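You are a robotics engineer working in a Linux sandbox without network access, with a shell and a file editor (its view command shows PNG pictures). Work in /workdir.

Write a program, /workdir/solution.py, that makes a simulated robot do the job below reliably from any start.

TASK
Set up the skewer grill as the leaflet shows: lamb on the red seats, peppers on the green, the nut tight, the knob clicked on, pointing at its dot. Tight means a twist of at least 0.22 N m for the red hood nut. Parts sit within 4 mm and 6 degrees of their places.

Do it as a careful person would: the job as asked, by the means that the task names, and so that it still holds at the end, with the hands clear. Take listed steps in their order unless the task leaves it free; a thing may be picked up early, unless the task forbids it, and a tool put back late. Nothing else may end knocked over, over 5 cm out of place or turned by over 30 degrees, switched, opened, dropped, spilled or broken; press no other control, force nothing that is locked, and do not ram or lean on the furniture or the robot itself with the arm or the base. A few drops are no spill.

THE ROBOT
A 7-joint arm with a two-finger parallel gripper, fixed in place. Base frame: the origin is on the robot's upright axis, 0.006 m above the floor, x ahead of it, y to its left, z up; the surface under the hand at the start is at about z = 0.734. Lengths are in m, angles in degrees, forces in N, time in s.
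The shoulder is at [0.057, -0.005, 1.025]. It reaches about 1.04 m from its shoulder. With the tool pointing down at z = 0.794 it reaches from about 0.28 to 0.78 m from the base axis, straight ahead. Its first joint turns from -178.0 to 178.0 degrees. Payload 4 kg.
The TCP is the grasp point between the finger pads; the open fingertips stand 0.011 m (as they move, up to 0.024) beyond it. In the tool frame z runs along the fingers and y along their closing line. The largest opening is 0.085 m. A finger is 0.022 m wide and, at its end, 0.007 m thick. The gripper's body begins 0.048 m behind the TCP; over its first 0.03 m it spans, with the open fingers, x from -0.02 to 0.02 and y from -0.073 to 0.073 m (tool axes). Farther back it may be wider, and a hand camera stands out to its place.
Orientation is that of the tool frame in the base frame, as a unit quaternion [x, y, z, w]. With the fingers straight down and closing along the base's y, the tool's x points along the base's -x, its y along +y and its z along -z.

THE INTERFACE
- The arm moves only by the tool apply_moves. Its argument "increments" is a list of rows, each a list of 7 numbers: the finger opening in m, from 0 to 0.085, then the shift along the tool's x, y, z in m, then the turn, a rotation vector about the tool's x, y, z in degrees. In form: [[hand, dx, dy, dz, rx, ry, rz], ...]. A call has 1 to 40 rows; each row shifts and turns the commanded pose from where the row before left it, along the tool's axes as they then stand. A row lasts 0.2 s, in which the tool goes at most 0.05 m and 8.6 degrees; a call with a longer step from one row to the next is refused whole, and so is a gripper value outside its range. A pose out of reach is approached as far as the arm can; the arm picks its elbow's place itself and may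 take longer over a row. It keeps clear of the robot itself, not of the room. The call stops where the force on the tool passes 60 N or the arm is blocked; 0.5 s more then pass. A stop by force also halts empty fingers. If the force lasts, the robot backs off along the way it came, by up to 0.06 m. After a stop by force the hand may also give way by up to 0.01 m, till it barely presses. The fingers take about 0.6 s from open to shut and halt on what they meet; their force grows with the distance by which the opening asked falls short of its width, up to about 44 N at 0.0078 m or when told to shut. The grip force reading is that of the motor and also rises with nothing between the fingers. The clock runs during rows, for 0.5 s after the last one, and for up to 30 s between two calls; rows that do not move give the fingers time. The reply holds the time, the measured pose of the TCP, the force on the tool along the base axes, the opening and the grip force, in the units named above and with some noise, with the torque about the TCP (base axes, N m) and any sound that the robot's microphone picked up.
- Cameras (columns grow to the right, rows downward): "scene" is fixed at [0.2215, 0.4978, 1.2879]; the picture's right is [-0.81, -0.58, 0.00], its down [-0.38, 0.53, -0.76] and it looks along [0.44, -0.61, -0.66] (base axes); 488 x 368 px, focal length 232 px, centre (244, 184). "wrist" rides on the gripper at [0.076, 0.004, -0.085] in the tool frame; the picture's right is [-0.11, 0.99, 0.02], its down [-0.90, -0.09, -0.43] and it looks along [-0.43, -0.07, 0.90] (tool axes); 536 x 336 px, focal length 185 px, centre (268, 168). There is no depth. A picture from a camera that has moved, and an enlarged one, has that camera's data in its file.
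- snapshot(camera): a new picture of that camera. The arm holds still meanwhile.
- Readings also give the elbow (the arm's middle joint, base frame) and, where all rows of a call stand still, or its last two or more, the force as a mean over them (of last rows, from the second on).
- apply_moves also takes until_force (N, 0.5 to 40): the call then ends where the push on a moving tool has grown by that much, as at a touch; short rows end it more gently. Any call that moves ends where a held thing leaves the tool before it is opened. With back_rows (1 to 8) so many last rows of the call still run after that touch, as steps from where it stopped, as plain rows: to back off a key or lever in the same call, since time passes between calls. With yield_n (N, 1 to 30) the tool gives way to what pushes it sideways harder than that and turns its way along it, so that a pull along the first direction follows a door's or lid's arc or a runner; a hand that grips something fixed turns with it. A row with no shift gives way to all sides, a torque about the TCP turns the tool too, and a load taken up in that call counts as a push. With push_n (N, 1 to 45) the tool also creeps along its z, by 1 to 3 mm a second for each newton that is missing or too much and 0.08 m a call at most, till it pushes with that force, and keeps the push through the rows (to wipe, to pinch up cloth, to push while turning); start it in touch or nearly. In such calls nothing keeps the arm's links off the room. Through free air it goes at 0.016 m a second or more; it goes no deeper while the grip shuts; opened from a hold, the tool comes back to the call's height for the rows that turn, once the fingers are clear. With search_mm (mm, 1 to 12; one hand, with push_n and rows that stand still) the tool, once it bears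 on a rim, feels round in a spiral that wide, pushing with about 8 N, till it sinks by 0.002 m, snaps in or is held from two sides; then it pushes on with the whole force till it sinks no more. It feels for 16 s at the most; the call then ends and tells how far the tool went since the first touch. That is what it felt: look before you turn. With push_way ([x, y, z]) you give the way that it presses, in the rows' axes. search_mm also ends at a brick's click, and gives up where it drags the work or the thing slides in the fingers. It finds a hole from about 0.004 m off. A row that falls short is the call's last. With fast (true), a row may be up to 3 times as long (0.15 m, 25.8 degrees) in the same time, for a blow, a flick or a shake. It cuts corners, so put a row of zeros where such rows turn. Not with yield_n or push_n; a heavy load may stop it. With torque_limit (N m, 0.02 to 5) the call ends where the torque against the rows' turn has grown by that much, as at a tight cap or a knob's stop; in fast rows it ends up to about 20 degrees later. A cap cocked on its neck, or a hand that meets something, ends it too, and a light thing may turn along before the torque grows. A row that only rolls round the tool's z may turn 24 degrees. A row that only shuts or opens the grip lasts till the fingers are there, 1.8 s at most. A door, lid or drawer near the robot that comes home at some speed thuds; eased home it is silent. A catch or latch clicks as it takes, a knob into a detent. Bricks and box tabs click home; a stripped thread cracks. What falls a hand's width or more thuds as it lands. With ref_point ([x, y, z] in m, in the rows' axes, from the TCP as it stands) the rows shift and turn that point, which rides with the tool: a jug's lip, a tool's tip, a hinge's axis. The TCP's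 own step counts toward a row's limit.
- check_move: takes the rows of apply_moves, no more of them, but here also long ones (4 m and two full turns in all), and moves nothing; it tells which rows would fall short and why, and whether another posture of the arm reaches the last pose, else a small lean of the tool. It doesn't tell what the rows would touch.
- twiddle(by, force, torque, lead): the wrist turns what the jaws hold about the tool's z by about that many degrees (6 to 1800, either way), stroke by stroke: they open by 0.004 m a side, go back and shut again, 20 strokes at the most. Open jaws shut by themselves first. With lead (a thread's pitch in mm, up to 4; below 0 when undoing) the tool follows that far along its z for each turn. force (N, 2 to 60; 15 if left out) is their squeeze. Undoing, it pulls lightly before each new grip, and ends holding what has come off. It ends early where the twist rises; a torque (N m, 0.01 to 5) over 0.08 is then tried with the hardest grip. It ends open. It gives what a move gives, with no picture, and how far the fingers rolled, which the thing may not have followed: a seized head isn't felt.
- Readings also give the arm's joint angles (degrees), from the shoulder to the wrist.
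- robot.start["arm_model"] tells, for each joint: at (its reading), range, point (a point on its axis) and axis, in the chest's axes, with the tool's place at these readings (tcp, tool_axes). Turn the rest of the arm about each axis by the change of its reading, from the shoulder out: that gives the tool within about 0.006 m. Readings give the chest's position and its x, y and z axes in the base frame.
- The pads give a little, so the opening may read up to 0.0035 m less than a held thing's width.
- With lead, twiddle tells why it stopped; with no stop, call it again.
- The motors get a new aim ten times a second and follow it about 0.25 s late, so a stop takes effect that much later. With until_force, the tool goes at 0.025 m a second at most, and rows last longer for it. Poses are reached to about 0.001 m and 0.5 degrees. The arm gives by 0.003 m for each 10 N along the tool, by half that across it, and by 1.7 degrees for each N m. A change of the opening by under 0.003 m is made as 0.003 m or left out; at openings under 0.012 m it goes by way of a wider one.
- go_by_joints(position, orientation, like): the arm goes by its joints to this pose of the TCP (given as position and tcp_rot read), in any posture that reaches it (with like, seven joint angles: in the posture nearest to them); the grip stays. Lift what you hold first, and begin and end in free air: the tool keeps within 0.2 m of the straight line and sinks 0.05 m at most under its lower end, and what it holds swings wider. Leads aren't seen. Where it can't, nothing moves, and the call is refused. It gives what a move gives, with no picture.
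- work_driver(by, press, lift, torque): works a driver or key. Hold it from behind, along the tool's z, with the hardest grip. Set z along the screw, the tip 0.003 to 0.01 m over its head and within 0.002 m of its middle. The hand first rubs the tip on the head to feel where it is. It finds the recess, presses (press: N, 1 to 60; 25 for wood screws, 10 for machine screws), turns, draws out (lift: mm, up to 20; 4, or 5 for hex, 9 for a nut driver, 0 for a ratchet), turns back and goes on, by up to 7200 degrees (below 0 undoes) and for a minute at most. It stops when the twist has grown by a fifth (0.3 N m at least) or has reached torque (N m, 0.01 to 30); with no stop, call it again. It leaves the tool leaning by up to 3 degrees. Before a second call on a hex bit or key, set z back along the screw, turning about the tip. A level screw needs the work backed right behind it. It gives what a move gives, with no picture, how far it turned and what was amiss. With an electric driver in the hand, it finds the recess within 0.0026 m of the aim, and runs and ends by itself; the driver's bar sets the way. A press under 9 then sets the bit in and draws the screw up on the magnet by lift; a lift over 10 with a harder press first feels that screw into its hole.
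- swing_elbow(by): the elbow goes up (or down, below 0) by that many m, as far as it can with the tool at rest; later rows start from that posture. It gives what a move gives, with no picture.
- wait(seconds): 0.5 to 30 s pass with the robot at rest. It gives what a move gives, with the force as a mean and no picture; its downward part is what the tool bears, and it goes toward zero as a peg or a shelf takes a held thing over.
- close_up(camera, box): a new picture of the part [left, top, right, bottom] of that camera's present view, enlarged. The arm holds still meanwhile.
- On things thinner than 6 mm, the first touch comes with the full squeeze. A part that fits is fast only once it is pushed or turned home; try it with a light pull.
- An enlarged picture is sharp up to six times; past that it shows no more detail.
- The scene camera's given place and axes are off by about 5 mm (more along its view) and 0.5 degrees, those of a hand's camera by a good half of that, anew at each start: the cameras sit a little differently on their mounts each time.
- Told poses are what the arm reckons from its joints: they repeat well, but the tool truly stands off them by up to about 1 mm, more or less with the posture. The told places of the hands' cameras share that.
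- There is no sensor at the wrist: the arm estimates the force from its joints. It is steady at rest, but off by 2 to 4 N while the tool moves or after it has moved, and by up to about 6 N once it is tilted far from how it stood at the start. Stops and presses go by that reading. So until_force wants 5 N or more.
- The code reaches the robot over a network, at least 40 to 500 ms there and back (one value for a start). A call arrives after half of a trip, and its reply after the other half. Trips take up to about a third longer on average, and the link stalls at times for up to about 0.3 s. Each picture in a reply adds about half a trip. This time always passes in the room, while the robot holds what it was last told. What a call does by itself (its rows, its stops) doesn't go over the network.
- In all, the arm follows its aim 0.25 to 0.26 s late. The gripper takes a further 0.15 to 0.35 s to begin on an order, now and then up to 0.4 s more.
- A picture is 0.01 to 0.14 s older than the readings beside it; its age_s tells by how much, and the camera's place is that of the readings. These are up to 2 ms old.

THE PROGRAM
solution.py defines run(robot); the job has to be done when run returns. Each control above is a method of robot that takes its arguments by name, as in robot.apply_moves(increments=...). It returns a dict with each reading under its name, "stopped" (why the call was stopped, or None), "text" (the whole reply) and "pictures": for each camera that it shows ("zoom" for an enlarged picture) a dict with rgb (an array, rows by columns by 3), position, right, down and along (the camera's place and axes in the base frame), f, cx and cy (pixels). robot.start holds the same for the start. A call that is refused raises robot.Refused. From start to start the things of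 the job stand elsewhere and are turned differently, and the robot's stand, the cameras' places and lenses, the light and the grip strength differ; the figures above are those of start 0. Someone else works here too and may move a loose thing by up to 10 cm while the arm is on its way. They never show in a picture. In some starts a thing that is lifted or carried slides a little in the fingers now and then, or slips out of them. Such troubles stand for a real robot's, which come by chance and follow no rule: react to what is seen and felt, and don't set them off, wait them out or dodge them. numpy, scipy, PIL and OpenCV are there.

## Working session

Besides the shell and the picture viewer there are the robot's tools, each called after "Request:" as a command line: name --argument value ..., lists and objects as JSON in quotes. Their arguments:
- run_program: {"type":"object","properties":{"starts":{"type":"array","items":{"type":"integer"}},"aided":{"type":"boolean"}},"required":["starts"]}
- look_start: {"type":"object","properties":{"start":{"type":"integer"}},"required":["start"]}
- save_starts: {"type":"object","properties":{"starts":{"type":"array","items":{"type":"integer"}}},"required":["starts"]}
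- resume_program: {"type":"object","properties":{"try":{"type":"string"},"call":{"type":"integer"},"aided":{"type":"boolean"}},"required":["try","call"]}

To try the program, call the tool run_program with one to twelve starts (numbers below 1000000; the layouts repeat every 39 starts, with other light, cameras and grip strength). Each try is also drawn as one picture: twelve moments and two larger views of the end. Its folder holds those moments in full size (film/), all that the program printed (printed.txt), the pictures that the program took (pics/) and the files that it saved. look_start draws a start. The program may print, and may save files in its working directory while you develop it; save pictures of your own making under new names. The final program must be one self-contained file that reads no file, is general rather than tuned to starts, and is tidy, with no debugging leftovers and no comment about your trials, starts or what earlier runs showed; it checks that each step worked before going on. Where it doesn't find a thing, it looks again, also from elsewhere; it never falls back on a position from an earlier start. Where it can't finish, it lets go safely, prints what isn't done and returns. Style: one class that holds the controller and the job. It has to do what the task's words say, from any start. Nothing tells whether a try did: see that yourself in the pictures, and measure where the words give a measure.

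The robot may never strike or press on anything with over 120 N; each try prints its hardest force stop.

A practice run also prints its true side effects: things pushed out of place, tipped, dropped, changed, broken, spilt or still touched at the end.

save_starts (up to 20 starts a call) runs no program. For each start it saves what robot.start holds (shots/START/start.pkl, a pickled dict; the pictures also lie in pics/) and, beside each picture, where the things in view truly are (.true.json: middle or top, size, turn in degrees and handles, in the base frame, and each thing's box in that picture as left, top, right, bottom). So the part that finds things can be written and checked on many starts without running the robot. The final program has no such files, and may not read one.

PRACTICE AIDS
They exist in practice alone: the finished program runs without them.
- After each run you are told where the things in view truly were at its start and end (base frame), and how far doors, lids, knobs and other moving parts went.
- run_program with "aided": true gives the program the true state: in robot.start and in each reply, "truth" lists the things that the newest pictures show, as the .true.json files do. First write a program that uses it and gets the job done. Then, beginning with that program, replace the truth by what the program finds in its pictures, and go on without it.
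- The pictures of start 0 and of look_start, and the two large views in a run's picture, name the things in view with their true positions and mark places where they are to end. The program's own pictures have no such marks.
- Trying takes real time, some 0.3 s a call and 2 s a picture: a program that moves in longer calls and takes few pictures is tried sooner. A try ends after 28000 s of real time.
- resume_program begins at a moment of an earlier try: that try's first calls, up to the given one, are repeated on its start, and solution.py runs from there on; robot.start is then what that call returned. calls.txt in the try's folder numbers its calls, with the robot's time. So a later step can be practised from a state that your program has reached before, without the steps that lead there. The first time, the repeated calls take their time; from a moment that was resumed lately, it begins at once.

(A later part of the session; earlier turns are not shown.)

```bash
cd /workdir; cat src/45_search.py
```

```text
# ---------------------------------------------------------------- finding things

def middle_of(part):
    return in_room(part, part.kind.middle)


def placed(kind, middle, axes, scale):
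    return thing(kind, middle - scale * axes @ kind.middle, axes, scale)


def pivoted(part, height, **traits):
    """A part that fits will turn about the point of its axis at this height."""
    return changed(part, kind=changed(part.kind, middle=height * Z, **traits))


def best_of(parts):
    return max(parts, key=lambda part: part.score)


def hull_balls(part):
    """Balls that fill a part."""
    rows = []
    for radius, low, high in np.array(part.kind.hull) * MM:
        size = min(radius, (high - low) / 2)
        outs = direction(np.linspace(0, 360, int(9 * (radius - size) / size) + 1, endpoint=False))
        rows += [ball_row(out + (low + size) * Z, out + (high - size) * Z, size) for out in outs * (radius - size)]
    balls = np.unique(np.vstack(rows).round(6), axis=0)
    return np.column_stack([in_room(part, balls[:, :3]), balls[:, 3] * part.scale])


def solids_of(part):
    size = MM * part.scale
    return ([cylinder(part.origin, part.axes[:, 2], *np.multiply(row, size)) for row in part.kind.hull]
            + [box(in_room(part, np.add(low, high) * MM / 2), part.axes, np.subtract(high, low) * size / 2)
               for low, high in part.kind.blocks])


def within(view, points, border=0):
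    pixels = project(view, points)[0]
    return np.all((pixels > border) & (pixels < np.array(view.free.shape[::-1]) - border), -1)


def distinct(scores, places, apart, count):
    """Indices of the best-scored places that lie apart from each other."""
    left, chosen = np.argsort(-scores), []
    while len(left) and len(chosen) < count:
        chosen.append(left[0])
        left = left[norm(places[left] - places[left[0]]) > apart]
    return np.array(chosen, int)


def thinned_outlines(views, part, others=(), most=80):
    """For each view, some outline points (from the part's middle) and their doubled normals."""
    outlines = []
    for view in views:
        points, _, normals, _ = trace(view, part)
        keep = np.flatnonzero(unhidden(view, in_room(part, points), others))
        keep = keep[np.linspace(0, len(keep) - 1, most * len(keep) // max(len(points), 1)).astype(int)]
        outlines.append((view, (points[keep] - part.kind.middle) * part.scale, doubled(normals[keep]) / most))
    return outlines


def outline_scores(outlines, middles, axes, blur):
    """For each pose, how well outlines lie on the edges, these blurred by so many mm."""
    total = count = np.zeros(len(middles))
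    for view, points, normals in outlines:
        pixels = project(view, middles[:, None] + points @ transposed(axes))[0]
        field = soft_edges(view, blur * MM * pixels_per_metre(view, middles[0]), pixels)
        total = total + np.einsum('ijk,jk->i', field, normals)
        count = count + sample(view.free, pixels) @ norm(normals)
    return total / (count + 0.4)


def paint_scores(views, kind, scale, middles, axes):
    """For each pose, the share of a kind's coloured spots that the pictures bear out."""
    points = middles[:, None] + scale * (kind.paint[:, :3] - kind.middle) @ transposed(axes)
    total, count = np.zeros((2, len(middles)))
    for view in views if len(kind.paint) else ():
        seen = np.flatnonzero(within(view, middles, -100))
        column, row = np.clip(np.rint(project(view, points[seen])[0]).astype(int).T, 0,
                              np.reshape(view.free.shape[::-1], (2, 1, 1)) - 1)
        facing = kind.paint[:, 3:6] @ apply(transposed(axes[seen]), unit(view.eye - middles[seen])).T
        weights = ramp(facing, -0.3, 0) * view.free[row, column]
        total[seen] += np.sum(weights * view.colours[row, column, kind.paint[:, 6:].astype(int)], 0)
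        count[seen] += weights.sum(0)
    return total / 255 / (count + 0.15 * len(kind.paint) + 0.01)


def stride(kind, spread):
    """How far (mm) the largest of these shifts and turns moves a kind's outline."""
    return max(spread[:3].max(), np.radians(spread[3:].max()) * kind.size / MM)


def climb(kind, merit, middles, axes, spread, rounds, basis=np.eye(3)):
    """Poses bettered by random steps; each round keeps so many and steps by that share of 'spread'."""
    random = np.random.default_rng(0)
    scores = merit(middles, axes, 1)
    for count, share in rounds:
        pointers = np.hstack([axes[..., 2], axes[..., 0] * (not kind.round)]) * kind.size
        best = distinct(scores, np.hstack([middles, pointers]), 1.5 * share * stride(kind, spread) * MM, count)
        steps = random.normal(size=(len(best), 1000 // len(best), 6)) * spread * share
        steps[:, 0] = 0
        middles = (middles[best, None] + steps[..., :3] @ basis.T * MM).reshape(-1, 3)
        turns, axis = steps[..., 3:] @ basis.T, axes[best, None, :, 2] * kind.round
        axes = (rotation(turns - axis * dot(turns, axis)[..., None]) @ axes[best, None]).reshape(-1, 3, 3)
        scores = merit(middles, axes, share)
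    best = scores.argmax()
    return middles[best], axes[best], scores[best]


def leeway(kind, shift):
    """Shifts (mm) and turns that move a kind's outline by about 'shift', as far as it is free to."""
    return np.repeat([shift, np.degrees(shift * MM / kind.size)], 3) * kind.freedom


def refine(views, part, others=(), spread=None, basis=np.eye(3)):
    """A part fitted to the pictures, by shifts (mm) and turns of about 'spread' along the basis."""
    if not views:
        return changed(part, score=0.0)
    kind, scale = part.kind, part.scale
    spread = leeway(kind, 3) if spread is None else np.array(spread)
    outlines = thinned_outlines(views, part, others, 120)

    def merit(middles, axes, share):
        strayed = np.hstack([(middles - middle_of(part)) @ basis / MM, rotation_vector(axes @ part.axes.T) @ basis])
        return (outline_scores(outlines, middles, axes, 0.7 * max(stride(kind, spread) * share, 1))
                + 0.5 * paint_scores(views, kind, scale, middles, axes) - 0.003 * norm(strayed / (spread + 0.01)) ** 2)

    def posed(value):
        return placed(kind, middle + basis @ value[:3] * MM, rotation(basis @ value[3:]) @ axes, scale)

    middle, axes, _ = climb(kind, merit, middle_of(part)[None], part.axes[None], spread,
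                            ((1, 1), (10, 0.7), (8, 0.5), (5, 0.35), (3, 0.2)), basis)
    value = np.zeros(6)
    for reach in (1.5, 1, 1):
        value = solve(edge_targets(views, posed(value), reach * MM, others),
                      lambda trial, view, points: project(view, in_room(posed(trial), points))[0],
                      np.maximum(spread / 10, 1e-3), value)
    return changed(posed(value), score=edge_score(views, posed(value), others))


def by_colour(views, kind, scale, middles, table, tries=12000):
    """The pose above the table, near one of the likely middles, that best bears out a kind's colours."""
    def merit(middles, axes, _):
        lowest = np.min(middles[:, 2:] + axes[:, 2] @ ends.T, 1)
        return paint_scores(views, kind, scale, middles, axes) - 20 * np.maximum(table - lowest, 0)

    ends = scale * (np.vstack([kind.paint[:, :3], np.zeros(3)]) - kind.middle)
    random = np.random.default_rng(0)
    axes = frame(random.normal(size=(tries, 3)) * random.choice([0.1, 9, 9], (tries, 1)) * kind.freedom[3] + Z)
    middle, axes, score = climb(kind, merit, random.choice(middles, tries), axes @ about(Z, random.uniform(0, 360, tries)),
                                leeway(kind, max(4, 80 * kind.size)),
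                                ((100, 1), (60, 1), (40, 0.8), (25, 0.7), (15, 0.5), (10, 0.4), (5, 0.3), (3, 0.2)))
    return changed(placed(kind, middle, axes, scale), score=score)


def blob_scores(views, points, colours, size):
    """How much each point looks like the middle of a patch of these colours and this size."""
    total = count = 0
    for view in views:
        mask, width = view.colours[..., colours].max(-1) * view.free / 255, size * view.f / view.distance
        blobs = cv2.GaussianBlur(mask, (0, 0), 0.2 * width) - 0.6 * cv2.blur(mask, (int(2.5 * width),) * 2)
        pixels = project(view, points)[0]
        total, count = total + sample(blobs, pixels), count + sample(view.free, pixels)
    return total / (count + 0.7)


def covered(view, parts):
    """A view in which the pixels of some parts tell nothing of colours any more."""
    mask, colours = np.zeros(view.free.shape, np.uint8), view.colours.copy()
    for part in parts:
        for radius, low, high in part.kind.hull:
            rims = np.vstack([radius * direction(turns(18)) + z * Z for z in (low, high)])
            cv2.fillConvexPoly(mask, cv2.convexHull(np.int32(np.rint(project(view, in_room(part, rims * MM))[0]))), 1)
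    colours[mask > 0] = 64
    return changed(view, colours=colours)


def by_edges(views, kind, scale, spots, poses, step, count, plane=(X, Y)):
    """The likeliest poses of a kind, searched in steps (mm) over squares whose middles are 'spots'."""
    shifts = np.column_stack(grid(*[(np.arange(SQUARE) - (SQUARE - 1) / 2) * step * MM] * 2)) @ np.array(plane)
    found = []
    for spot, (axes, offset) in itertools.product(spots, poses):
        middles, showing = spot + offset + shifts, best_views(views, spot + offset)
        outlines = thinned_outlines(showing, placed(kind, spot + offset, axes, scale))
        scores = (outline_scores(outlines, middles, axes, 0.6 * step)
                  + 0.5 * paint_scores(showing, kind, scale, middles, np.tile(axes, (len(middles), 1, 1))))
        found += [changed(placed(kind, middles[i], axes, scale), score=scores[i])
                  for i in distinct(scores, shifts, 0.03, 3)]
    return [found[i] for i in distinct(np.array([part.score for part in found]),
                                       np.array([middle_of(part) for part in found]), 0.02, count)]


def best_views(views, point, count=4):
    showing = [view for view in views if sample(view.free, project(view, point)[0]) > 0.5]
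    return sorted(showing, key=lambda view: norm(view.eye - point))[:count]


def spread_over(centre, radius, step, heights=0):
    """Points of a grid over a disc, at heights above it."""
    along = np.arange(-(radius // step), radius // step + 1) * step
    points = np.column_stack(grid(along, along, heights))
    return centre + points[norm(points[:, :2]) <= radius]


def clash(part, other):
    """How deep two things reach into each other, thin rods aside."""
    balls = hull_balls(part)
    balls = balls[balls[:, 3] > 4 * MM]
    return max(np.max(balls[:, 3] - distance_to(solid, balls[:, :3])) for solid in solids_of(other))


def chosen(candidates, known, count, least):
    """The best candidates, upright ones rather, that stand clear of each other and of the known things."""
    kept = []
    for part in sorted(candidates, key=lambda part: -part.score * (7 + part.axes[2, 2] * (part.kind not in SKEWERS))):
        if part.score > least and len(kept) < count and all(clash(part, other) < 12 * MM for other in known + kept):
            kept.append(part)
    return kept


def likely_middles(views, kind, centre, radius, known):
    """Free places whose colours suit a kind, their scores, and the views without the known things."""
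    points = spread_over(centre, radius, 0.008, np.arange(0.012, 0.02 + kind.middle[2] * 1.1, 0.008))
    views = [covered(view, [other for other in known if len(other.kind.paint)]) for view in views]
    scores = blob_scores(views, points, kind.colours, 0.03)
    points, scores = points[scores > 0.25], scores[scores > 0.25]
    free = np.all([distance_to(solid, points) > 3 * MM for other in known for solid in solids_of(other)], 0)
    return points[free], scores[free], views


def paint_score(views, part):
    return paint_scores(views, part.kind, part.scale, middle_of(part)[None], part.axes[None])[0]


def find_skewers(views, kind, scale, centre, radius, known, count):
    found = []
    for _ in range(count + 4):
        sure = chosen(found, known, count, 0.45)
        if len(sure) == count:
            break
        middles, _, masked = likely_middles(views, kind, centre, radius, known + found)
        if not len(middles):
            break
        rough = by_colour(masked, kind, scale, middles, centre[2])
        showing = best_views(views, middle_of(rough))
        part = best_of(refine(showing, rough, known + sure, leeway(kind, shift)) for shift in (2, 3, 5))
        found.append(changed(part, score=part.score * ramp(paint_score(views, part), 0.25, 0.5)))
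    return chosen(found, known, count, 0.36)


def find_parts(views, kind, scale, centre, radius, known, count):
    """Up to 'count' things of a kind that lie on a disc of the table, apart from the known things."""
    if kind in SKEWERS:
        return find_skewers(views, kind, scale, centre, radius, known, count)
    spots = spread_over(centre, radius + SQUARE * kind.step * MM / 2, SQUARE * kind.step * MM)
    if len(kind.paint):
        middles, scores, _ = likely_middles(views, kind, centre, radius, known)
        spots = middles[distinct(scores, middles, 0.03, 8)] * (X + Y) + centre * Z
    found = []
    for lean, height, azimuths, spins in kind.rests:
        sure = chosen(found, known, count, kind.sure)
        if len(sure) == count:
            break
        poses = [(about(Z, azimuth) @ about(Y, lean) @ about(Z, spin), (height + under) * MM * scale * Z)
                 for azimuth, spin, under in itertools.product(azimuths, spins, (5,) if lean else (0, 10))]
        for part in by_edges(views, kind, scale, spots, poses, kind.step, count + 12):
            if all(clash(part, other) < 14 * MM for other in known + sure):
                showing = best_views(views, middle_of(part))
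                part = refine(showing, refine(showing, part, known, leeway(kind, 4)), known)
                found.append(part)
    return chosen(found, known, count, 0.8 * kind.sure)


def find_grill(views, centre, radius, scale):
    """The likeliest pose of the grill by its coloured seats and dark control box."""
    points = spread_over(centre, radius, 0.01, GRILL.middle[2])
    spots = points[distinct(blob_scores(views, points, [RED_OR_GREEN], 0.3), points, 0.09, 6)]
    rough = best_of(by_colour(views, GRILL, scale, spread_over(spot, 0.06, 0.003), -np.inf) for spot in spots)
    axes = about(Z, turns(6)) @ rough.axes
    scores = paint_scores(views, GRILL, scale, np.tile(middle_of(rough), (6, 1)), axes)
    return changed(rough, axes=axes[scores.argmax()], score=scores.max())


def calibrate(sightings, grill):
    """The errors of camera and joints, and the grill, from pairs of a view and the grill as fitted to it alone."""
    def posed(value):
        return thing(GRILL, grill.origin + value[13:16] * MM, about(Z, value[16]) @ grill.axes, grill.scale + value[17])

    targets = [edge_targets([view], seen, MM, ())[0] for view, seen in sightings]
    spread = np.array([3] * 3 + [0.3] * 3 + [0.1] * 7 + [30] * 3 + [10, 0.1]) / 3
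    value = np.zeros(18)
    for slack in (100, 10, 3, 1, 1):
        value = solve([changed(target, span=target.span * slack) for target in targets],
                      lambda trial, view, points: project(corrected(view, trial[:13]), in_room(posed(trial), points))[0],
                      spread * slack, value)
    return value[:13], posed(value)


def find_board(views, centre, scale):
    points = spread_over(centre, 0.5, 0.01)
    spot = points[blob_scores(views, points, [WOOD], 0.28).argmax()]
    poses = [(axes, BOARD.middle * Z * scale) for axes in about(Z, turns(90))]
    showing = best_views(views, spot, 6)
    return best_of(refine(showing, refine(showing, part, (), leeway(BOARD, 6)))
                   for part in by_edges(views, BOARD, scale, [spot], poses, 9, 5))


def find_leaflet(views, centre):
    leaning = about(Z, np.arange(-48, 49, 6)) @ about(Y, LEAFLET.lean)
    rough = by_edges(views, LEAFLET, 1.0, spread_over(centre + 0.25 * X, 0.25, 0.16),
                     [(axes, axes @ LEAFLET.middle) for axes in leaning], 8, 6)
    return best_of(refine(views, part, (), leeway(LEAFLET, 8)) for part in rough)


def find_table(views, leaflet):
    poses = [(axes, np.zeros(3)) for axes in about(Z, azimuth_of(leaflet.axes[:, 0]) + np.arange(-20, 20.1, 0.7))]
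    return best_of(refine(views, part, (), leeway(TABLE, 8))
                   for part in by_edges(views, TABLE, 1.0, [leaflet.origin], poses, 9, 4))



def point_scores(view, skewer, points, axes):
    """For each pose of a skewer, how well a picture shows its rod tapering to an end at the point."""
    lines = ((0.6, 0.3), (2.3, 5.4), 0.6), ((2.5, 7), (2.5, 14), 0.4), ((2.5, -5), (2.5, 2), -0.3)
    across = unit(np.cross(axes[..., 2], view.eye - points))
    total = 0
    for (start, end, weight), side in itertools.product(lines, (-1, 1)):
        plane = np.stack([side * across, axes[..., 2]], 1) * MM * skewer.scale
        pixels = project(view, points[:, None] + np.linspace(start, end, 6) @ plane)[0]
        field = sample(view.edges, pixels)
        power = np.maximum(-dot(field, doubled(unit(pixels[:, -1:] - pixels[:, :1]))) - 0.8 * norm(field), 0) * 5
        total = total + weight / 2 * np.mean(np.sqrt(power) / (np.sqrt(power) + 2), 1)
    return total


def sight_point(views, skewer):
    """A held skewer, turned about its handle until its point is where the pictures show it."""
    def poses(axes):
        return in_room(skewer, pivot) - skewer.scale * axes @ pivot, axes

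    pivot, pitches = skewer.grip.height * Z, np.arange(-70, 41)
    points, axes = poses(about(Y, pitches) @ skewer.axes)
    colours = paint_scores(views, skewer.kind, skewer.scale, points + skewer.scale * axes @ skewer.kind.middle, axes)
    rough = pitches[np.argmax(colours + 0.2 * (pitches == 0))]
    pitch, roll = grid(np.arange(-14, 14, 0.2), np.arange(-3, 3, 0.1))
    points, axes = poses(about(Y, rough + pitch) @ about(np.cross(Y, skewer.axes[:, 2]), roll) @ skewer.axes)
    scores = np.mean([point_scores(view, skewer, points, axes) for view in views], 0)
    best = np.argmax(scores - 0.03 * np.log1p(pitch ** 2 / 4 + roll ** 2))
    return changed(skewer, origin=points[best], axes=axes[best], score=scores[best])


def sight_hold(view, held):
    """How a part sits in the fingers, where it may have slid or turned; all is in the tool frame."""
    part = pivoted(held, held.grip.height)
    play, plane = leeway(part.kind, 0.6) * (1, 0.6, 1, 0.3, 0.6, 0.3), (X, Z)
    if held.kind in SKEWERS:  # only the handle's end shows, which tells nothing along the line of sight
        part, play = pivoted(held, held.grip.height, shape=held.kind.shape[-1:]), np.array([1, 0.5, 1, 0, 0, 0])
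        plane = 0.6 * unit(np.cross(Y, in_room(held, 0.15 * Z) - view.eye)), 0.05 * Y
    kept = refine([view], part, (), play)
    poses = [(axes, np.zeros(3)) for axes in about(Y, np.unique(np.arange(-8, 9) * 5 * play[4])) @ part.axes]
    slid = best_of(refine([view], rough, (), 2 * play)
                   for rough in by_edges([view], part.kind, part.scale, [middle_of(part)], poses, 1.8, 2, plane))
    part = slid if slid.score > max(kept.score + 0.1, 0.5) else kept
    return changed(held, origin=part.origin, axes=part.axes, score=part.score)
```

```bash
cd /workdir; cat src/50_arm.py src/60_survey.py
```

```text
# ---------------------------------------------------------------- the robot at work

def carried(part, position, axes):
    """A part that is given in a frame, seen from outside that frame."""
    return changed(part, origin=position + axes @ part.origin, axes=axes @ part.axes)


def relative(part, position, axes):
    return carried(part, -position @ axes, axes.T)


def holding(part, grip):
    """A part in the tool frame, as a grip holds it."""
    tcp = grip.height * part.scale * Z + grip.tool[:, 2] * (grip.depth * part.scale - fingertip(grip.width * part.scale))
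    return changed(part, origin=-tcp @ grip.tool, axes=grip.tool.T, grip=grip, width=grip.width * part.scale)


def cheapest(plans):
    return min(plans, key=lambda plan: plan.cost)


def ensure(condition, complaint):
    if not condition:
        raise RuntimeError(complaint)


def required(plan, complaint):
    ensure(np.isfinite(plan.cost), complaint)
    return plan


def ring(centre, radius):
    return centre + radius * direction(turns(12))


def corners(centre, radius):
    return centre + np.column_stack(grid(*[(-radius, radius)] * 3)) * 0.75


class GrillJob:
    """The robot's controller and the job."""

    def __init__(self, robot):
        self.robot = robot
        start = robot.start
        self.arm = upright_arm(start['arm_model'], np.array(start['chest position']))
        self.errors = np.zeros(13)
        self.palette = self.grill = self.table = self.held = self.doubt = None
        self.sounds, self.setbacks = '', 0
        self.read(start)
        self.aim = (self.position, self.axes)
        self.opening = OPEN
        camera = view_of(start['pictures']['wrist'], np.zeros((2, 7, 3)))
        tool = np.array(start['chest axes']).T @ np.array(start['arm_model']['tool_axes']).T
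        self.camera = corrected(changed(camera, told_eye=(camera.told_eye - self.position) @ tool,
                                        told_axes=tool.T @ camera.told_axes), self.errors)
        self.body = body_balls(self.camera.eye - 0.04 * self.camera.axes[:, 2])
        self.fixed, self.loose, self.unknown, self.flats = [], [], [], []
        self.places, self.failures = [], []
        self.twists = itertools.cycle((0, 0, 35, -35, -20))

    # ------------------------------------------------------------ what is where

    def target(self, place):
        """The part that belongs in a place, as it would sit there."""
        return thing(place.kind, in_room(self.grill, place.origin), self.grill.axes @ about(Z, 180), self.grill.scale)

    def fitted(self, but=None):
        return [self.target(place) for place in self.places if place.done and place is not but]

    def assembly(self):
        """The grill as one shape with the parts that sit snugly on it, and the other things."""
        snug = CUP, GUARD, HOOD
        pieces = [changed(piece, at=piece.at + place.origin) for place in self.places
                  if place.done and place.kind in snug for piece in place.kind.shape]
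        kind = changed(GRILL, shape=GRILL.shape + GRILL_DETAILS + pieces, paint=np.zeros((0, 7)))
        return changed(self.grill, kind=kind), [part for part in self.fitted() if part.kind not in snug]

    def things(self, but=None):
        return [part for part in [self.grill] * bool(self.grill) + self.fixed + self.fitted(but) + self.loose
                if part is not but]

    def solids(self, but=None):
        return self.unknown + [solid for part in [self.table] * bool(self.table) + self.things(but)
                               for solid in solids_of(part)]

    def hand(self):
        """The hand and what it holds as balls in the tool frame."""
        return np.vstack([finger_balls(self.gap), self.body] + ([hull_balls(self.held)] if self.held else []))

    # ------------------------------------------------------------ moving

    def read(self, reply):
        self.reply = reply
        self.joints = np.array(reply['joint angles'])
        turned, shift = arm_error(joint_lines(self.arm, self.joints), self.errors[6:])
        self.position = turned @ reply['position'] + shift
        self.axes = turned @ Rotation.from_quat(reply['tcp_rot']).as_matrix()
        self.gap = reply['finger_gap']
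        self.sounds += str(reply.get('heard', ''))
        if reply.get('stopped'):
            self.aim = (self.position, self.axes)
        if self.held and self.gap < max(self.held.gap - 6 * MM, self.opening + MM):
            name, self.held, self.doubt = self.held.kind.name, None, self.position
            raise RuntimeError(f'the {name} slipped out of the fingers')
        return reply

    def rows(self, steps, **options):
        """Runs rows of shift and turn; tells whether they ran to their end."""
        reply = self.read(self.robot.apply_moves(
            increments=[[float(self.opening), *map(float, step)] for step in steps], **options))
        if 'push_n' in options:
            self.aim = (self.position, self.axes)
        return not reply['stopped']

    def move(self, position, axes=None, speed=0.1, **options):
        """A straight move of the tool; tells whether it got there."""
        start, now = self.aim
        axes = now if axes is None else axes
        turn = rotation_vector(now.T @ axes)
        count = int(max(norm(position - start) / (0.2 * speed), norm(turn) / 5)) + 1
        steps = [np.append((position - start) @ now @ rotation(turn * i / count), turn) / count for i in range(count)]
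        self.aim = (position, axes)
        return all(self.rows(steps[first:first + 40], **options) for first in range(0, count, 40))

    def feel_to(self, position, axes=None, slow=0.012):
        """A straight move that is slow at its end and stops at a touch; tells whether it got there."""
        way = position - self.aim[0]
        return ((norm(way) < 1.4 * slow or self.move(position - slow * unit(way), axes, 0.025, until_force=TOUCH))
                and self.move(position, axes, 0.01, until_force=TOUCH))

    def set_fingers(self, opening):
        self.opening = np.clip(opening, 0, OPEN)
        self.rows(np.zeros((1, 6)))

    def posture_clearance(self, joints, balls, solids):
        """The gap of the hand and the forearm to the solids in each posture."""
        positions, axes, elbow, wrist = forward(self.arm, joints)
        forearm = ball_row((0, 0, 0), (0, 0, 0.315), 0.065)
        return np.minimum(clearance(balls, positions, axes, solids),
                          clearance(forearm, wrist, frame(elbow - wrist), solids))

    def raised(self, joints):
        """A posture, and ones like it with the tool higher up or drawn back."""
        position, axes, _, _ = forward(self.arm, joints)
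        found = [joints]
        for way, distances in ((Z, (0.06, 0.13, 0.21, 0.3, 0.4)), (-axes[:, 2], (0.07, 0.16, 0.27))):
            posture = joints
            for distance in distances:
                posture = nudged(self.arm, posture, position + distance * way, axes)
                found.append(posture)
        return found

    def route(self, goal):
        """Postures by which the arm gets to a goal posture without touching anything."""
        balls, solids = self.hand(), self.solids()
        ends = np.array([self.joints, goal])
        end_gaps, end_places = self.posture_clearance(ends, balls, solids), forward(self.arm, ends)[0]

        @functools.cache
        def margin(a, b):
            """The least gap on a stretch, leaving out where it widens from that at the route's ends."""
            way = np.linspace(a, b, int(norm(np.subtract(a, b) * LEVERS) / 4) + 4)[1:-1]
            away = norm(forward(self.arm, way)[0][:, None] - end_places)
            gaps = self.posture_clearance(way, balls, solids)
            return gaps[gaps < np.min(end_gaps - 0.3 * np.abs(end_gaps) - MM + 0.15 * away, 1)].min(initial=1)

        pairs = list(itertools.product(self.raised(self.joints), self.raised(goal)))
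        paths = [[self.joints, a, b, goal] for a, b in pairs]
        for a, b in pairs:
            tucked = np.array([(a[0] + b[0]) / 2, 5, 0, 65, 0, 80, (a[6] + b[6]) / 2])
            paths.append([self.joints, a, tucked, b, goal])
        paths.sort(key=lambda path: norm(np.diff(path, axis=0) * LEVERS).sum())
        for needed, path in itertools.product((0.028, 0.016, 0.008, 0.003), paths):
            if all(margin(tuple(a), tuple(b)) >= needed for a, b in itertools.pairwise(path) if a is not b):
                return [b for a, b in itertools.pairwise(path) if a is not b]
        raise RuntimeError('the arm has no free way')

    def by_joints(self, joints, position, axes):
        """Asks for a move by the joints; tells whether it was accepted."""
        turned, shift = arm_error(joint_lines(self.arm, joints), self.errors[6:])
        try:
            reply = self.robot.go_by_joints(position=((position - shift) @ turned).tolist(), like=joints.tolist(),
                                            orientation=Rotation.from_matrix(turned.T @ axes).as_quat().tolist())
        except self.robot.Refused:
            return False
        self.aim = (position, axes)
        ensure(not self.read(reply)['stopped'], 'the arm was stopped on its way')
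        return True

    def swing_to(self, joints, position, axes, halvings=3):
        """A move by the joints; it is made in halves where it bulges far from the straight line or is refused."""
        half = (self.joints + joints) / 2
        midway, midway_axes, _, _ = forward(self.arm, half)
        bulge, sag = norm(midway - (self.position + position) / 2), min(self.position[2], position[2]) - midway[2]
        if bulge < 0.14 and sag < 0.03 and self.by_joints(joints, position, axes):
            return
        if halvings:
            self.swing_to(half, midway, midway_axes, halvings - 1)
            self.swing_to(joints, position, axes, halvings - 1)
        else:
            ensure(bulge < 0.01 and self.move(position, axes), 'the arm cannot go the planned way')

    def travel(self, plan):
        """Goes to the first stop of a plan."""
        for via in self.route(plan.joints)[:-1]:
            self.swing_to(via, *forward(self.arm, via)[:2])
        self.swing_to(plan.joints, plan.stops[0], plan.axes)

    def best_posture(self, stops, axes, costs):
        """Of several straight paths through 'stops' (stops x paths), the cheapest and how to begin it."""
        kept = np.argsort(costs)[:min(np.isfinite(costs).sum(), 1500 // len(stops))]
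        if not len(kept):
            return NO_PLAN
        joints = np.array([postures(self.arm, stop[kept], axes[kept]) for stop in stops])
        swept = np.nan_to_num(np.abs(np.diff(joints, axis=0, prepend=joints[:1])).max((0, 3)))
        costs = (costs[kept] + strain(self.arm, joints).max(0) + (swept / 45) ** 4
                 + np.nan_to_num(np.abs(joints[0] - self.joints).max(-1)) / 200)
        posture, path = np.unravel_index(np.argsort(costs, axis=None)[:30], costs.shape)
        gaps = self.posture_clearance(np.nan_to_num(joints[:, posture, path]).reshape(-1, 7), self.body[:1], self.solids())
        costs = np.where(gaps.reshape(len(stops), -1).min(0) > 0.005, costs[posture, path], np.inf)
        best = costs.argmin()
        index = kept[path[best]]
        return Record(cost=costs[best], index=index, joints=joints[0, posture[best], path[best]],
                      stops=stops[:, index], axes=axes[index])

    # ------------------------------------------------------------ looking

    def shoot(self, points, grain):
        """A picture that holds the points, tiled from close-ups so that a pixel spans about 'grain' (mm)."""
        size = np.array(self.camera.rgb.shape[1::-1], float)
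        pixels, depth = project(self.camera, (points - self.position) @ self.axes)
        low, high = np.clip(pixels.min(0), 0, size - 1), np.clip(pixels.max(0) + 1, 1, size)
        zoom = np.clip(depth.mean() / self.camera.f / (grain * MM), 1, 6)
        tiles = np.clip(np.ceil((high - low) * zoom / size - 0.25), 1, 2)
        zoom = min(np.min(tiles * size / (high - low)), 6)
        tiles = np.minimum(tiles, np.floor(zoom + 0.25))
        step = size / max(zoom, tiles.max())
        corner = np.clip((low + high - tiles * step) / 2, 0, np.maximum(size - tiles * step, 0))
        pictures = [[self.robot.close_up(camera='wrist', box=[*map(float, at), *map(float, np.minimum(at + step, size))])
                     ['pictures']['zoom'] for at in (corner + step * (column, row) for column in range(int(tiles[0])))]
                    for row in range(int(tiles[1]))]
        view = corrected(view_of(pictures[0][0], joint_lines(self.arm, self.joints)), self.errors)
        view.rgb = np.uint8(joined([joined([np.float32(tile['rgb']) for tile in row], 1) for row in pictures], 0) + 0.5)
        view.distance = depth.mean()
        position, axes = self.tool_in(view)
        balls = np.vstack([finger_balls(self.gap), self.body[:3]])
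        view.free = outside_balls(view, position + balls[:, :3] @ axes.T, balls[:, 3] + MM)
        self.palette = self.palette or palette_of(view, spread_over(points.mean(0), 0.33, 0.008))
        return changed(view, edges=edge_field(view.rgb, 0.9), colours=classify(view.rgb, self.palette), fields={})

    def tool_in(self, view):
        axes = view.axes @ self.camera.axes.T
        return view.eye - axes @ self.camera.eye, axes

    def settle(self):
        return self.read(self.robot.wait(seconds=0.5))

    def face(self, target, azimuth, lean, distance, roll=None, sight=(-0.14, 0, 1)):
        """Brings the camera to see a target, as nearly as can be from the given side (0: the robot's)."""
        azimuths, leans, spins, scales = grid(turns(12), np.arange(5, 62, 8), turns(24), (1, 1.25))
        ways, bearing = direction(azimuths + azimuth_of(target), leans), azimuth_of(target)
        axes = frame(-ways, direction(bearing)) @ about(Z, spins) @ frame(np.array(sight), X).T
        positions = target + ways * (distance * scales)[:, None] - axes @ self.camera.eye
        costs = angle_between(ways, direction(bearing + 180 + azimuth, lean)) / 5 + 10 * (scales - 1)
        if roll is not None:
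            costs += angle_between(axes[:, :, 1], direction(bearing - 90 + roll)) / 10
        costs[clearance(self.hand(), positions, axes, self.solids()) < 0.028] = np.inf
        self.travel(required(self.best_posture(positions[None], axes, costs), 'there is no place to look from'))
        self.settle()

    def look(self, points, grain, *stance, **options):
        self.face(points.mean(0), *stance, **options)
        return self.shoot(points, grain)

    def sight_grill(self, view):
        """The grill as one picture shows it, or None."""
        seen = refine([view], refine([view], self.grill, (), (6, 6, 10, 0, 0, 3)))
        if seen.score < 0.45:
            seen = refine([view], find_grill([view], self.grill.origin, 0.15, self.grill.scale))
        return seen if seen.score > 0.45 and trace(view, seen)[3].mean() > 0.35 else None

    def get_bearings(self):
        """Finds grill, leaflet and table in a picture from high up, and gives that picture."""
        for bearing in (12, 40, -15, 25, 0):
            centre = 0.58 * direction(bearing) + TABLE_HEIGHT * Z
            self.grill, self.palette = None, None
            self.unknown = [box(centre + 0.3 * X, np.eye(3), (0.6, 1.5, 0.26))]
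            view = self.look(ring(centre, 0.6), 1.4, 0, 15, 0.6, 0)
            seen = refine([view], find_grill([view], centre, 0.4, 1.0))
            if seen.score > 0.45:
                scale = (view.eye[2] - TABLE_HEIGHT) / (view.eye[2] - seen.origin[2])
                self.grill = thing(GRILL, view.eye + scale * (seen.origin - view.eye), seen.axes, scale)
                self.fixed = [find_leaflet([view], self.grill.origin)]
                self.table = find_table([view], self.fixed[0])
                self.unknown = [box(self.table.origin, self.table.axes, (0.47, 0.6, 0.17)),
                                cylinder(self.grill.origin, Z, 0.11, 0, 0.22)]
                return view
        raise RuntimeError('the grill was not found')

    def measure_grill(self, views):
        """Calibrates on the grill from these and further pictures; leaves out those from before it was moved."""
        sightings = [(view, seen) for view in views if (seen := self.sight_grill(view))]
        for _ in range(3):
            for stance in ((0, 35, 0.3, 0), (-90, 32, 0.34, 90), (90, 32, 0.34, -90), (0, 15, 0.42, 160)):
                view = self.look(ring(middle_of(self.grill), 0.13), 0.5, *stance)
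                if seen := self.sight_grill(view):
                    sightings.append((view, seen))
                    self.grill = changed(seen, origin=np.append(seen.origin[:2], self.grill.origin[2]))
            while len(sightings) >= 5:
                errors, grill = calibrate(sightings, self.grill)
                if all(edge_score([corrected(view, errors)], grill) > 0.7 * seen.score for view, seen in sightings):
                    self.errors, self.grill = errors, changed(grill, score=np.median([seen.score for _, seen in sightings]))
                    self.camera = corrected(self.camera, errors)
                    return corrected(sightings[-1][0], errors)
                del sightings[0]
        raise RuntimeError('the grill could not be measured')

    def pictures_of(self, points, grain, distance, roll=None):
        """Three pictures of a part of the table, from sides that differ from call to call."""
        twist = next(self.twists)
        return [self.look(points, grain, azimuth + twist, lean, distance, roll)
                for azimuth, lean in ((-65, 30), (180, 5), (65, 30))]

    def sweep(self):
        views = []
        for side in (0.27, -0.27):
            points = in_room(self.table, np.column_stack(grid((-0.45, 0.05), side + np.array((-0.36, 0.36)), 0.05)))
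            roll = azimuth_of(self.table.axes[:, 0]) - azimuth_of(points.mean(0))
            views += self.pictures_of(points, 0.8, 0.56, roll)
        return views

    def missing(self, kind):
        return kind.count - sum(part.kind is kind for part in self.things() + [self.held] * bool(self.held))

    def detect(self, views, centre, radius):
        """Adds the missing parts that the pictures show on a disc of the table, or on the grill there."""
        levels = [(np.append(centre[:2], self.grill.origin[2]), radius)]
        if self.places and norm((centre - self.grill.origin)[:2]) < radius + 0.1:
            levels.append((in_room(self.grill, (0.02, 0, 0.034)), 0.13))
            levels += [(part.origin + 0.012 * Z, 0.08) for part in self.fitted() if part.kind is HOOD]
        for level, kind in itertools.product(levels, PARTS):
            if self.missing(kind) > 0:
                for part in find_parts(views, kind, self.grill.scale, *level, self.things(), self.missing(kind)):
                    room = corners(middle_of(part), 0.04 + 1.5 * kind.size)
                    self.loose.append(changed(part, views=[cropped(view, room) for view in best_views(views, room.mean(0))]))
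                    self.note('found', kind.name, middle_of(part), part.score, round(angle_between(part.axes[:, 2], Z))) if self.places else 0

    def survey(self):
        """Finds the grill and all parts, and calibrates the camera on the way."""
        views = [self.get_bearings()] + self.sweep()
        view = self.measure_grill(views)
        views = [changed(corrected(view, self.errors), fields={}) for view in views]
        front = self.look(corners(in_room(self.table, (0.03, 0, 0.12)), 0.3), 1.0, 0, 40, 0.58, 0)
        leaflet = find_leaflet([views[0], front], self.grill.origin)
        self.table = find_table(views, leaflet)
        self.fixed = [leaflet, find_board(views, self.grill.origin, self.grill.scale)]
        self.detect(views[1:], in_room(self.table, (-0.23, 0, 0)), 0.62)
        self.flats = [part.origin for part in self.loose if part.kind in (CUP, HOOD) and part.axes[2, 2] > 0.998]
        self.unknown = []
        colours = sample(view.colours, project(view, in_room(self.grill, GRILL.paint[:48, :3]))[0]).reshape(6, 8, -1)
        redness = (colours[..., RED] - colours[..., GREEN]).mean(1)
        steps = ([(CUP, seat + 40 * Z) for seat in SEATS], [(GUARD, 40.5 * Z)],
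                 [(LAMB if red > np.median(redness) else PEPPER, seat + 44 * Z) for seat, red in zip(SEATS, redness)],
                 [(HOOD, 188 * Z)], [(NUT, 226.3 * Z)], [(KNOB, 127 * X + 30 * Z)])
        self.places = [Record(step=step, kind=kind, origin=origin * MM, done=False, fast=False)
                       for step, places in enumerate(steps) for kind, origin in places]

    def search(self, centre, radius):
        """Looks anew at a part of the table: forgets what is gone from there and finds what is missing."""
        area = ring(np.append(centre[:2], self.grill.origin[2] + 0.04), radius + 0.06)
        self.unknown.append(cylinder(area.mean(0), Z, radius + 0.06, -0.04, 0.12))
        views = self.pictures_of(area, 3 * radius, 0.27 + radius)
        self.unknown.pop()
        self.loose = [part for part in self.loose if norm((middle_of(part) - centre)[:2]) > radius]
        self.detect(views, centre, radius + 0.04)

    def search_table(self):
        """Looks anew at the whole table."""
        self.unknown = [box(self.table.origin, self.table.axes, (0.47, 0.6, 0.17))]
        views = self.sweep()
        self.unknown = []
        self.loose = [part for part in self.loose if norm((middle_of(part) - self.grill.origin)[:2]) < 0.12]
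        self.detect(views, in_room(self.table, (-0.23, 0, 0)), 0.62)

    def sits(self, place, views):
        """Whether pictures show a part in its place."""
        target, others = self.target(place), self.things(place)
        part, spread, lean = target, leeway(place.kind, 1) * (1, 1, 1, 0.5, 0.5, 1), 5
        if place.kind in SKEWERS:
            part, spread, lean = pivoted(target, 0.01, size=0.13), (0.5, 0.5, 0.7, 2, 2, 0), 6.5
        seen = refine(views, part, others, spread)
        off, tilt = norm(seen.origin - target.origin), angle_between(seen.axes[:, 2], Z)
        self.note('sits', place.kind.name, seen.score, (seen.origin - target.origin) / MM, tilt)
        return seen.score > 0.35 and off < 3.5 * MM and tilt < lean

    def pinned(self, place):
        """Whether a fitted part is fastened, or held in its place by a later one."""
        return place.done and (place.fast or any(
            other.done and other.step > place.step and (other.kind is HOOD or norm((other.origin - place.origin)[:2]) < MM)
            for other in self.places))

    def inspect(self):
        """Looks at the grill from all sides: where it stands, and which parts sit in their places."""
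        twist, whole = next(self.twists) / 2, corners(in_room(self.grill, 0.11 * Z), 0.17)
        views = [self.look(whole, 0.45, azimuth + twist, lean, 0.36)
                 for azimuth, lean in ((0, 35), (-95, 38), (180, 22), (95, 38))]
        grill, others = self.assembly()
        seen = refine(views, grill, others, (1.5, 1.5, 0, 0, 0, 1))
        if seen.score < 0.35:
            poses = [(axes, grill.scale * GRILL.middle) for axes in about(Z, np.arange(-40, 41, 5)) @ grill.axes]
            seen = best_of([seen] + [refine(views, rough, (), (4, 4, 0, 0, 0, 3)) for rough in
                                     by_edges(views, grill.kind, grill.scale, spread_over(grill.origin, 0.15, 0.1), poses, 5, 4)])
        self.note('inspect', seen.score, (seen.origin - grill.origin) / MM, rotation_vector(seen.axes @ grill.axes.T)[2])
        ensure(seen.score > 0.25, 'the grill was not found again')
        if norm(in_room(seen, 0.1 * np.eye(3)) - in_room(grill, 0.1 * np.eye(3))).max() > 1.5 * MM:
            self.grill = changed(self.grill, origin=seen.origin, axes=seen.axes)
        self.unknown = []
        step = self.next_step()
        for place in self.places:
            if place.step <= step and not self.pinned(place):
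                place.done = self.sits(place, views)
        return views
```

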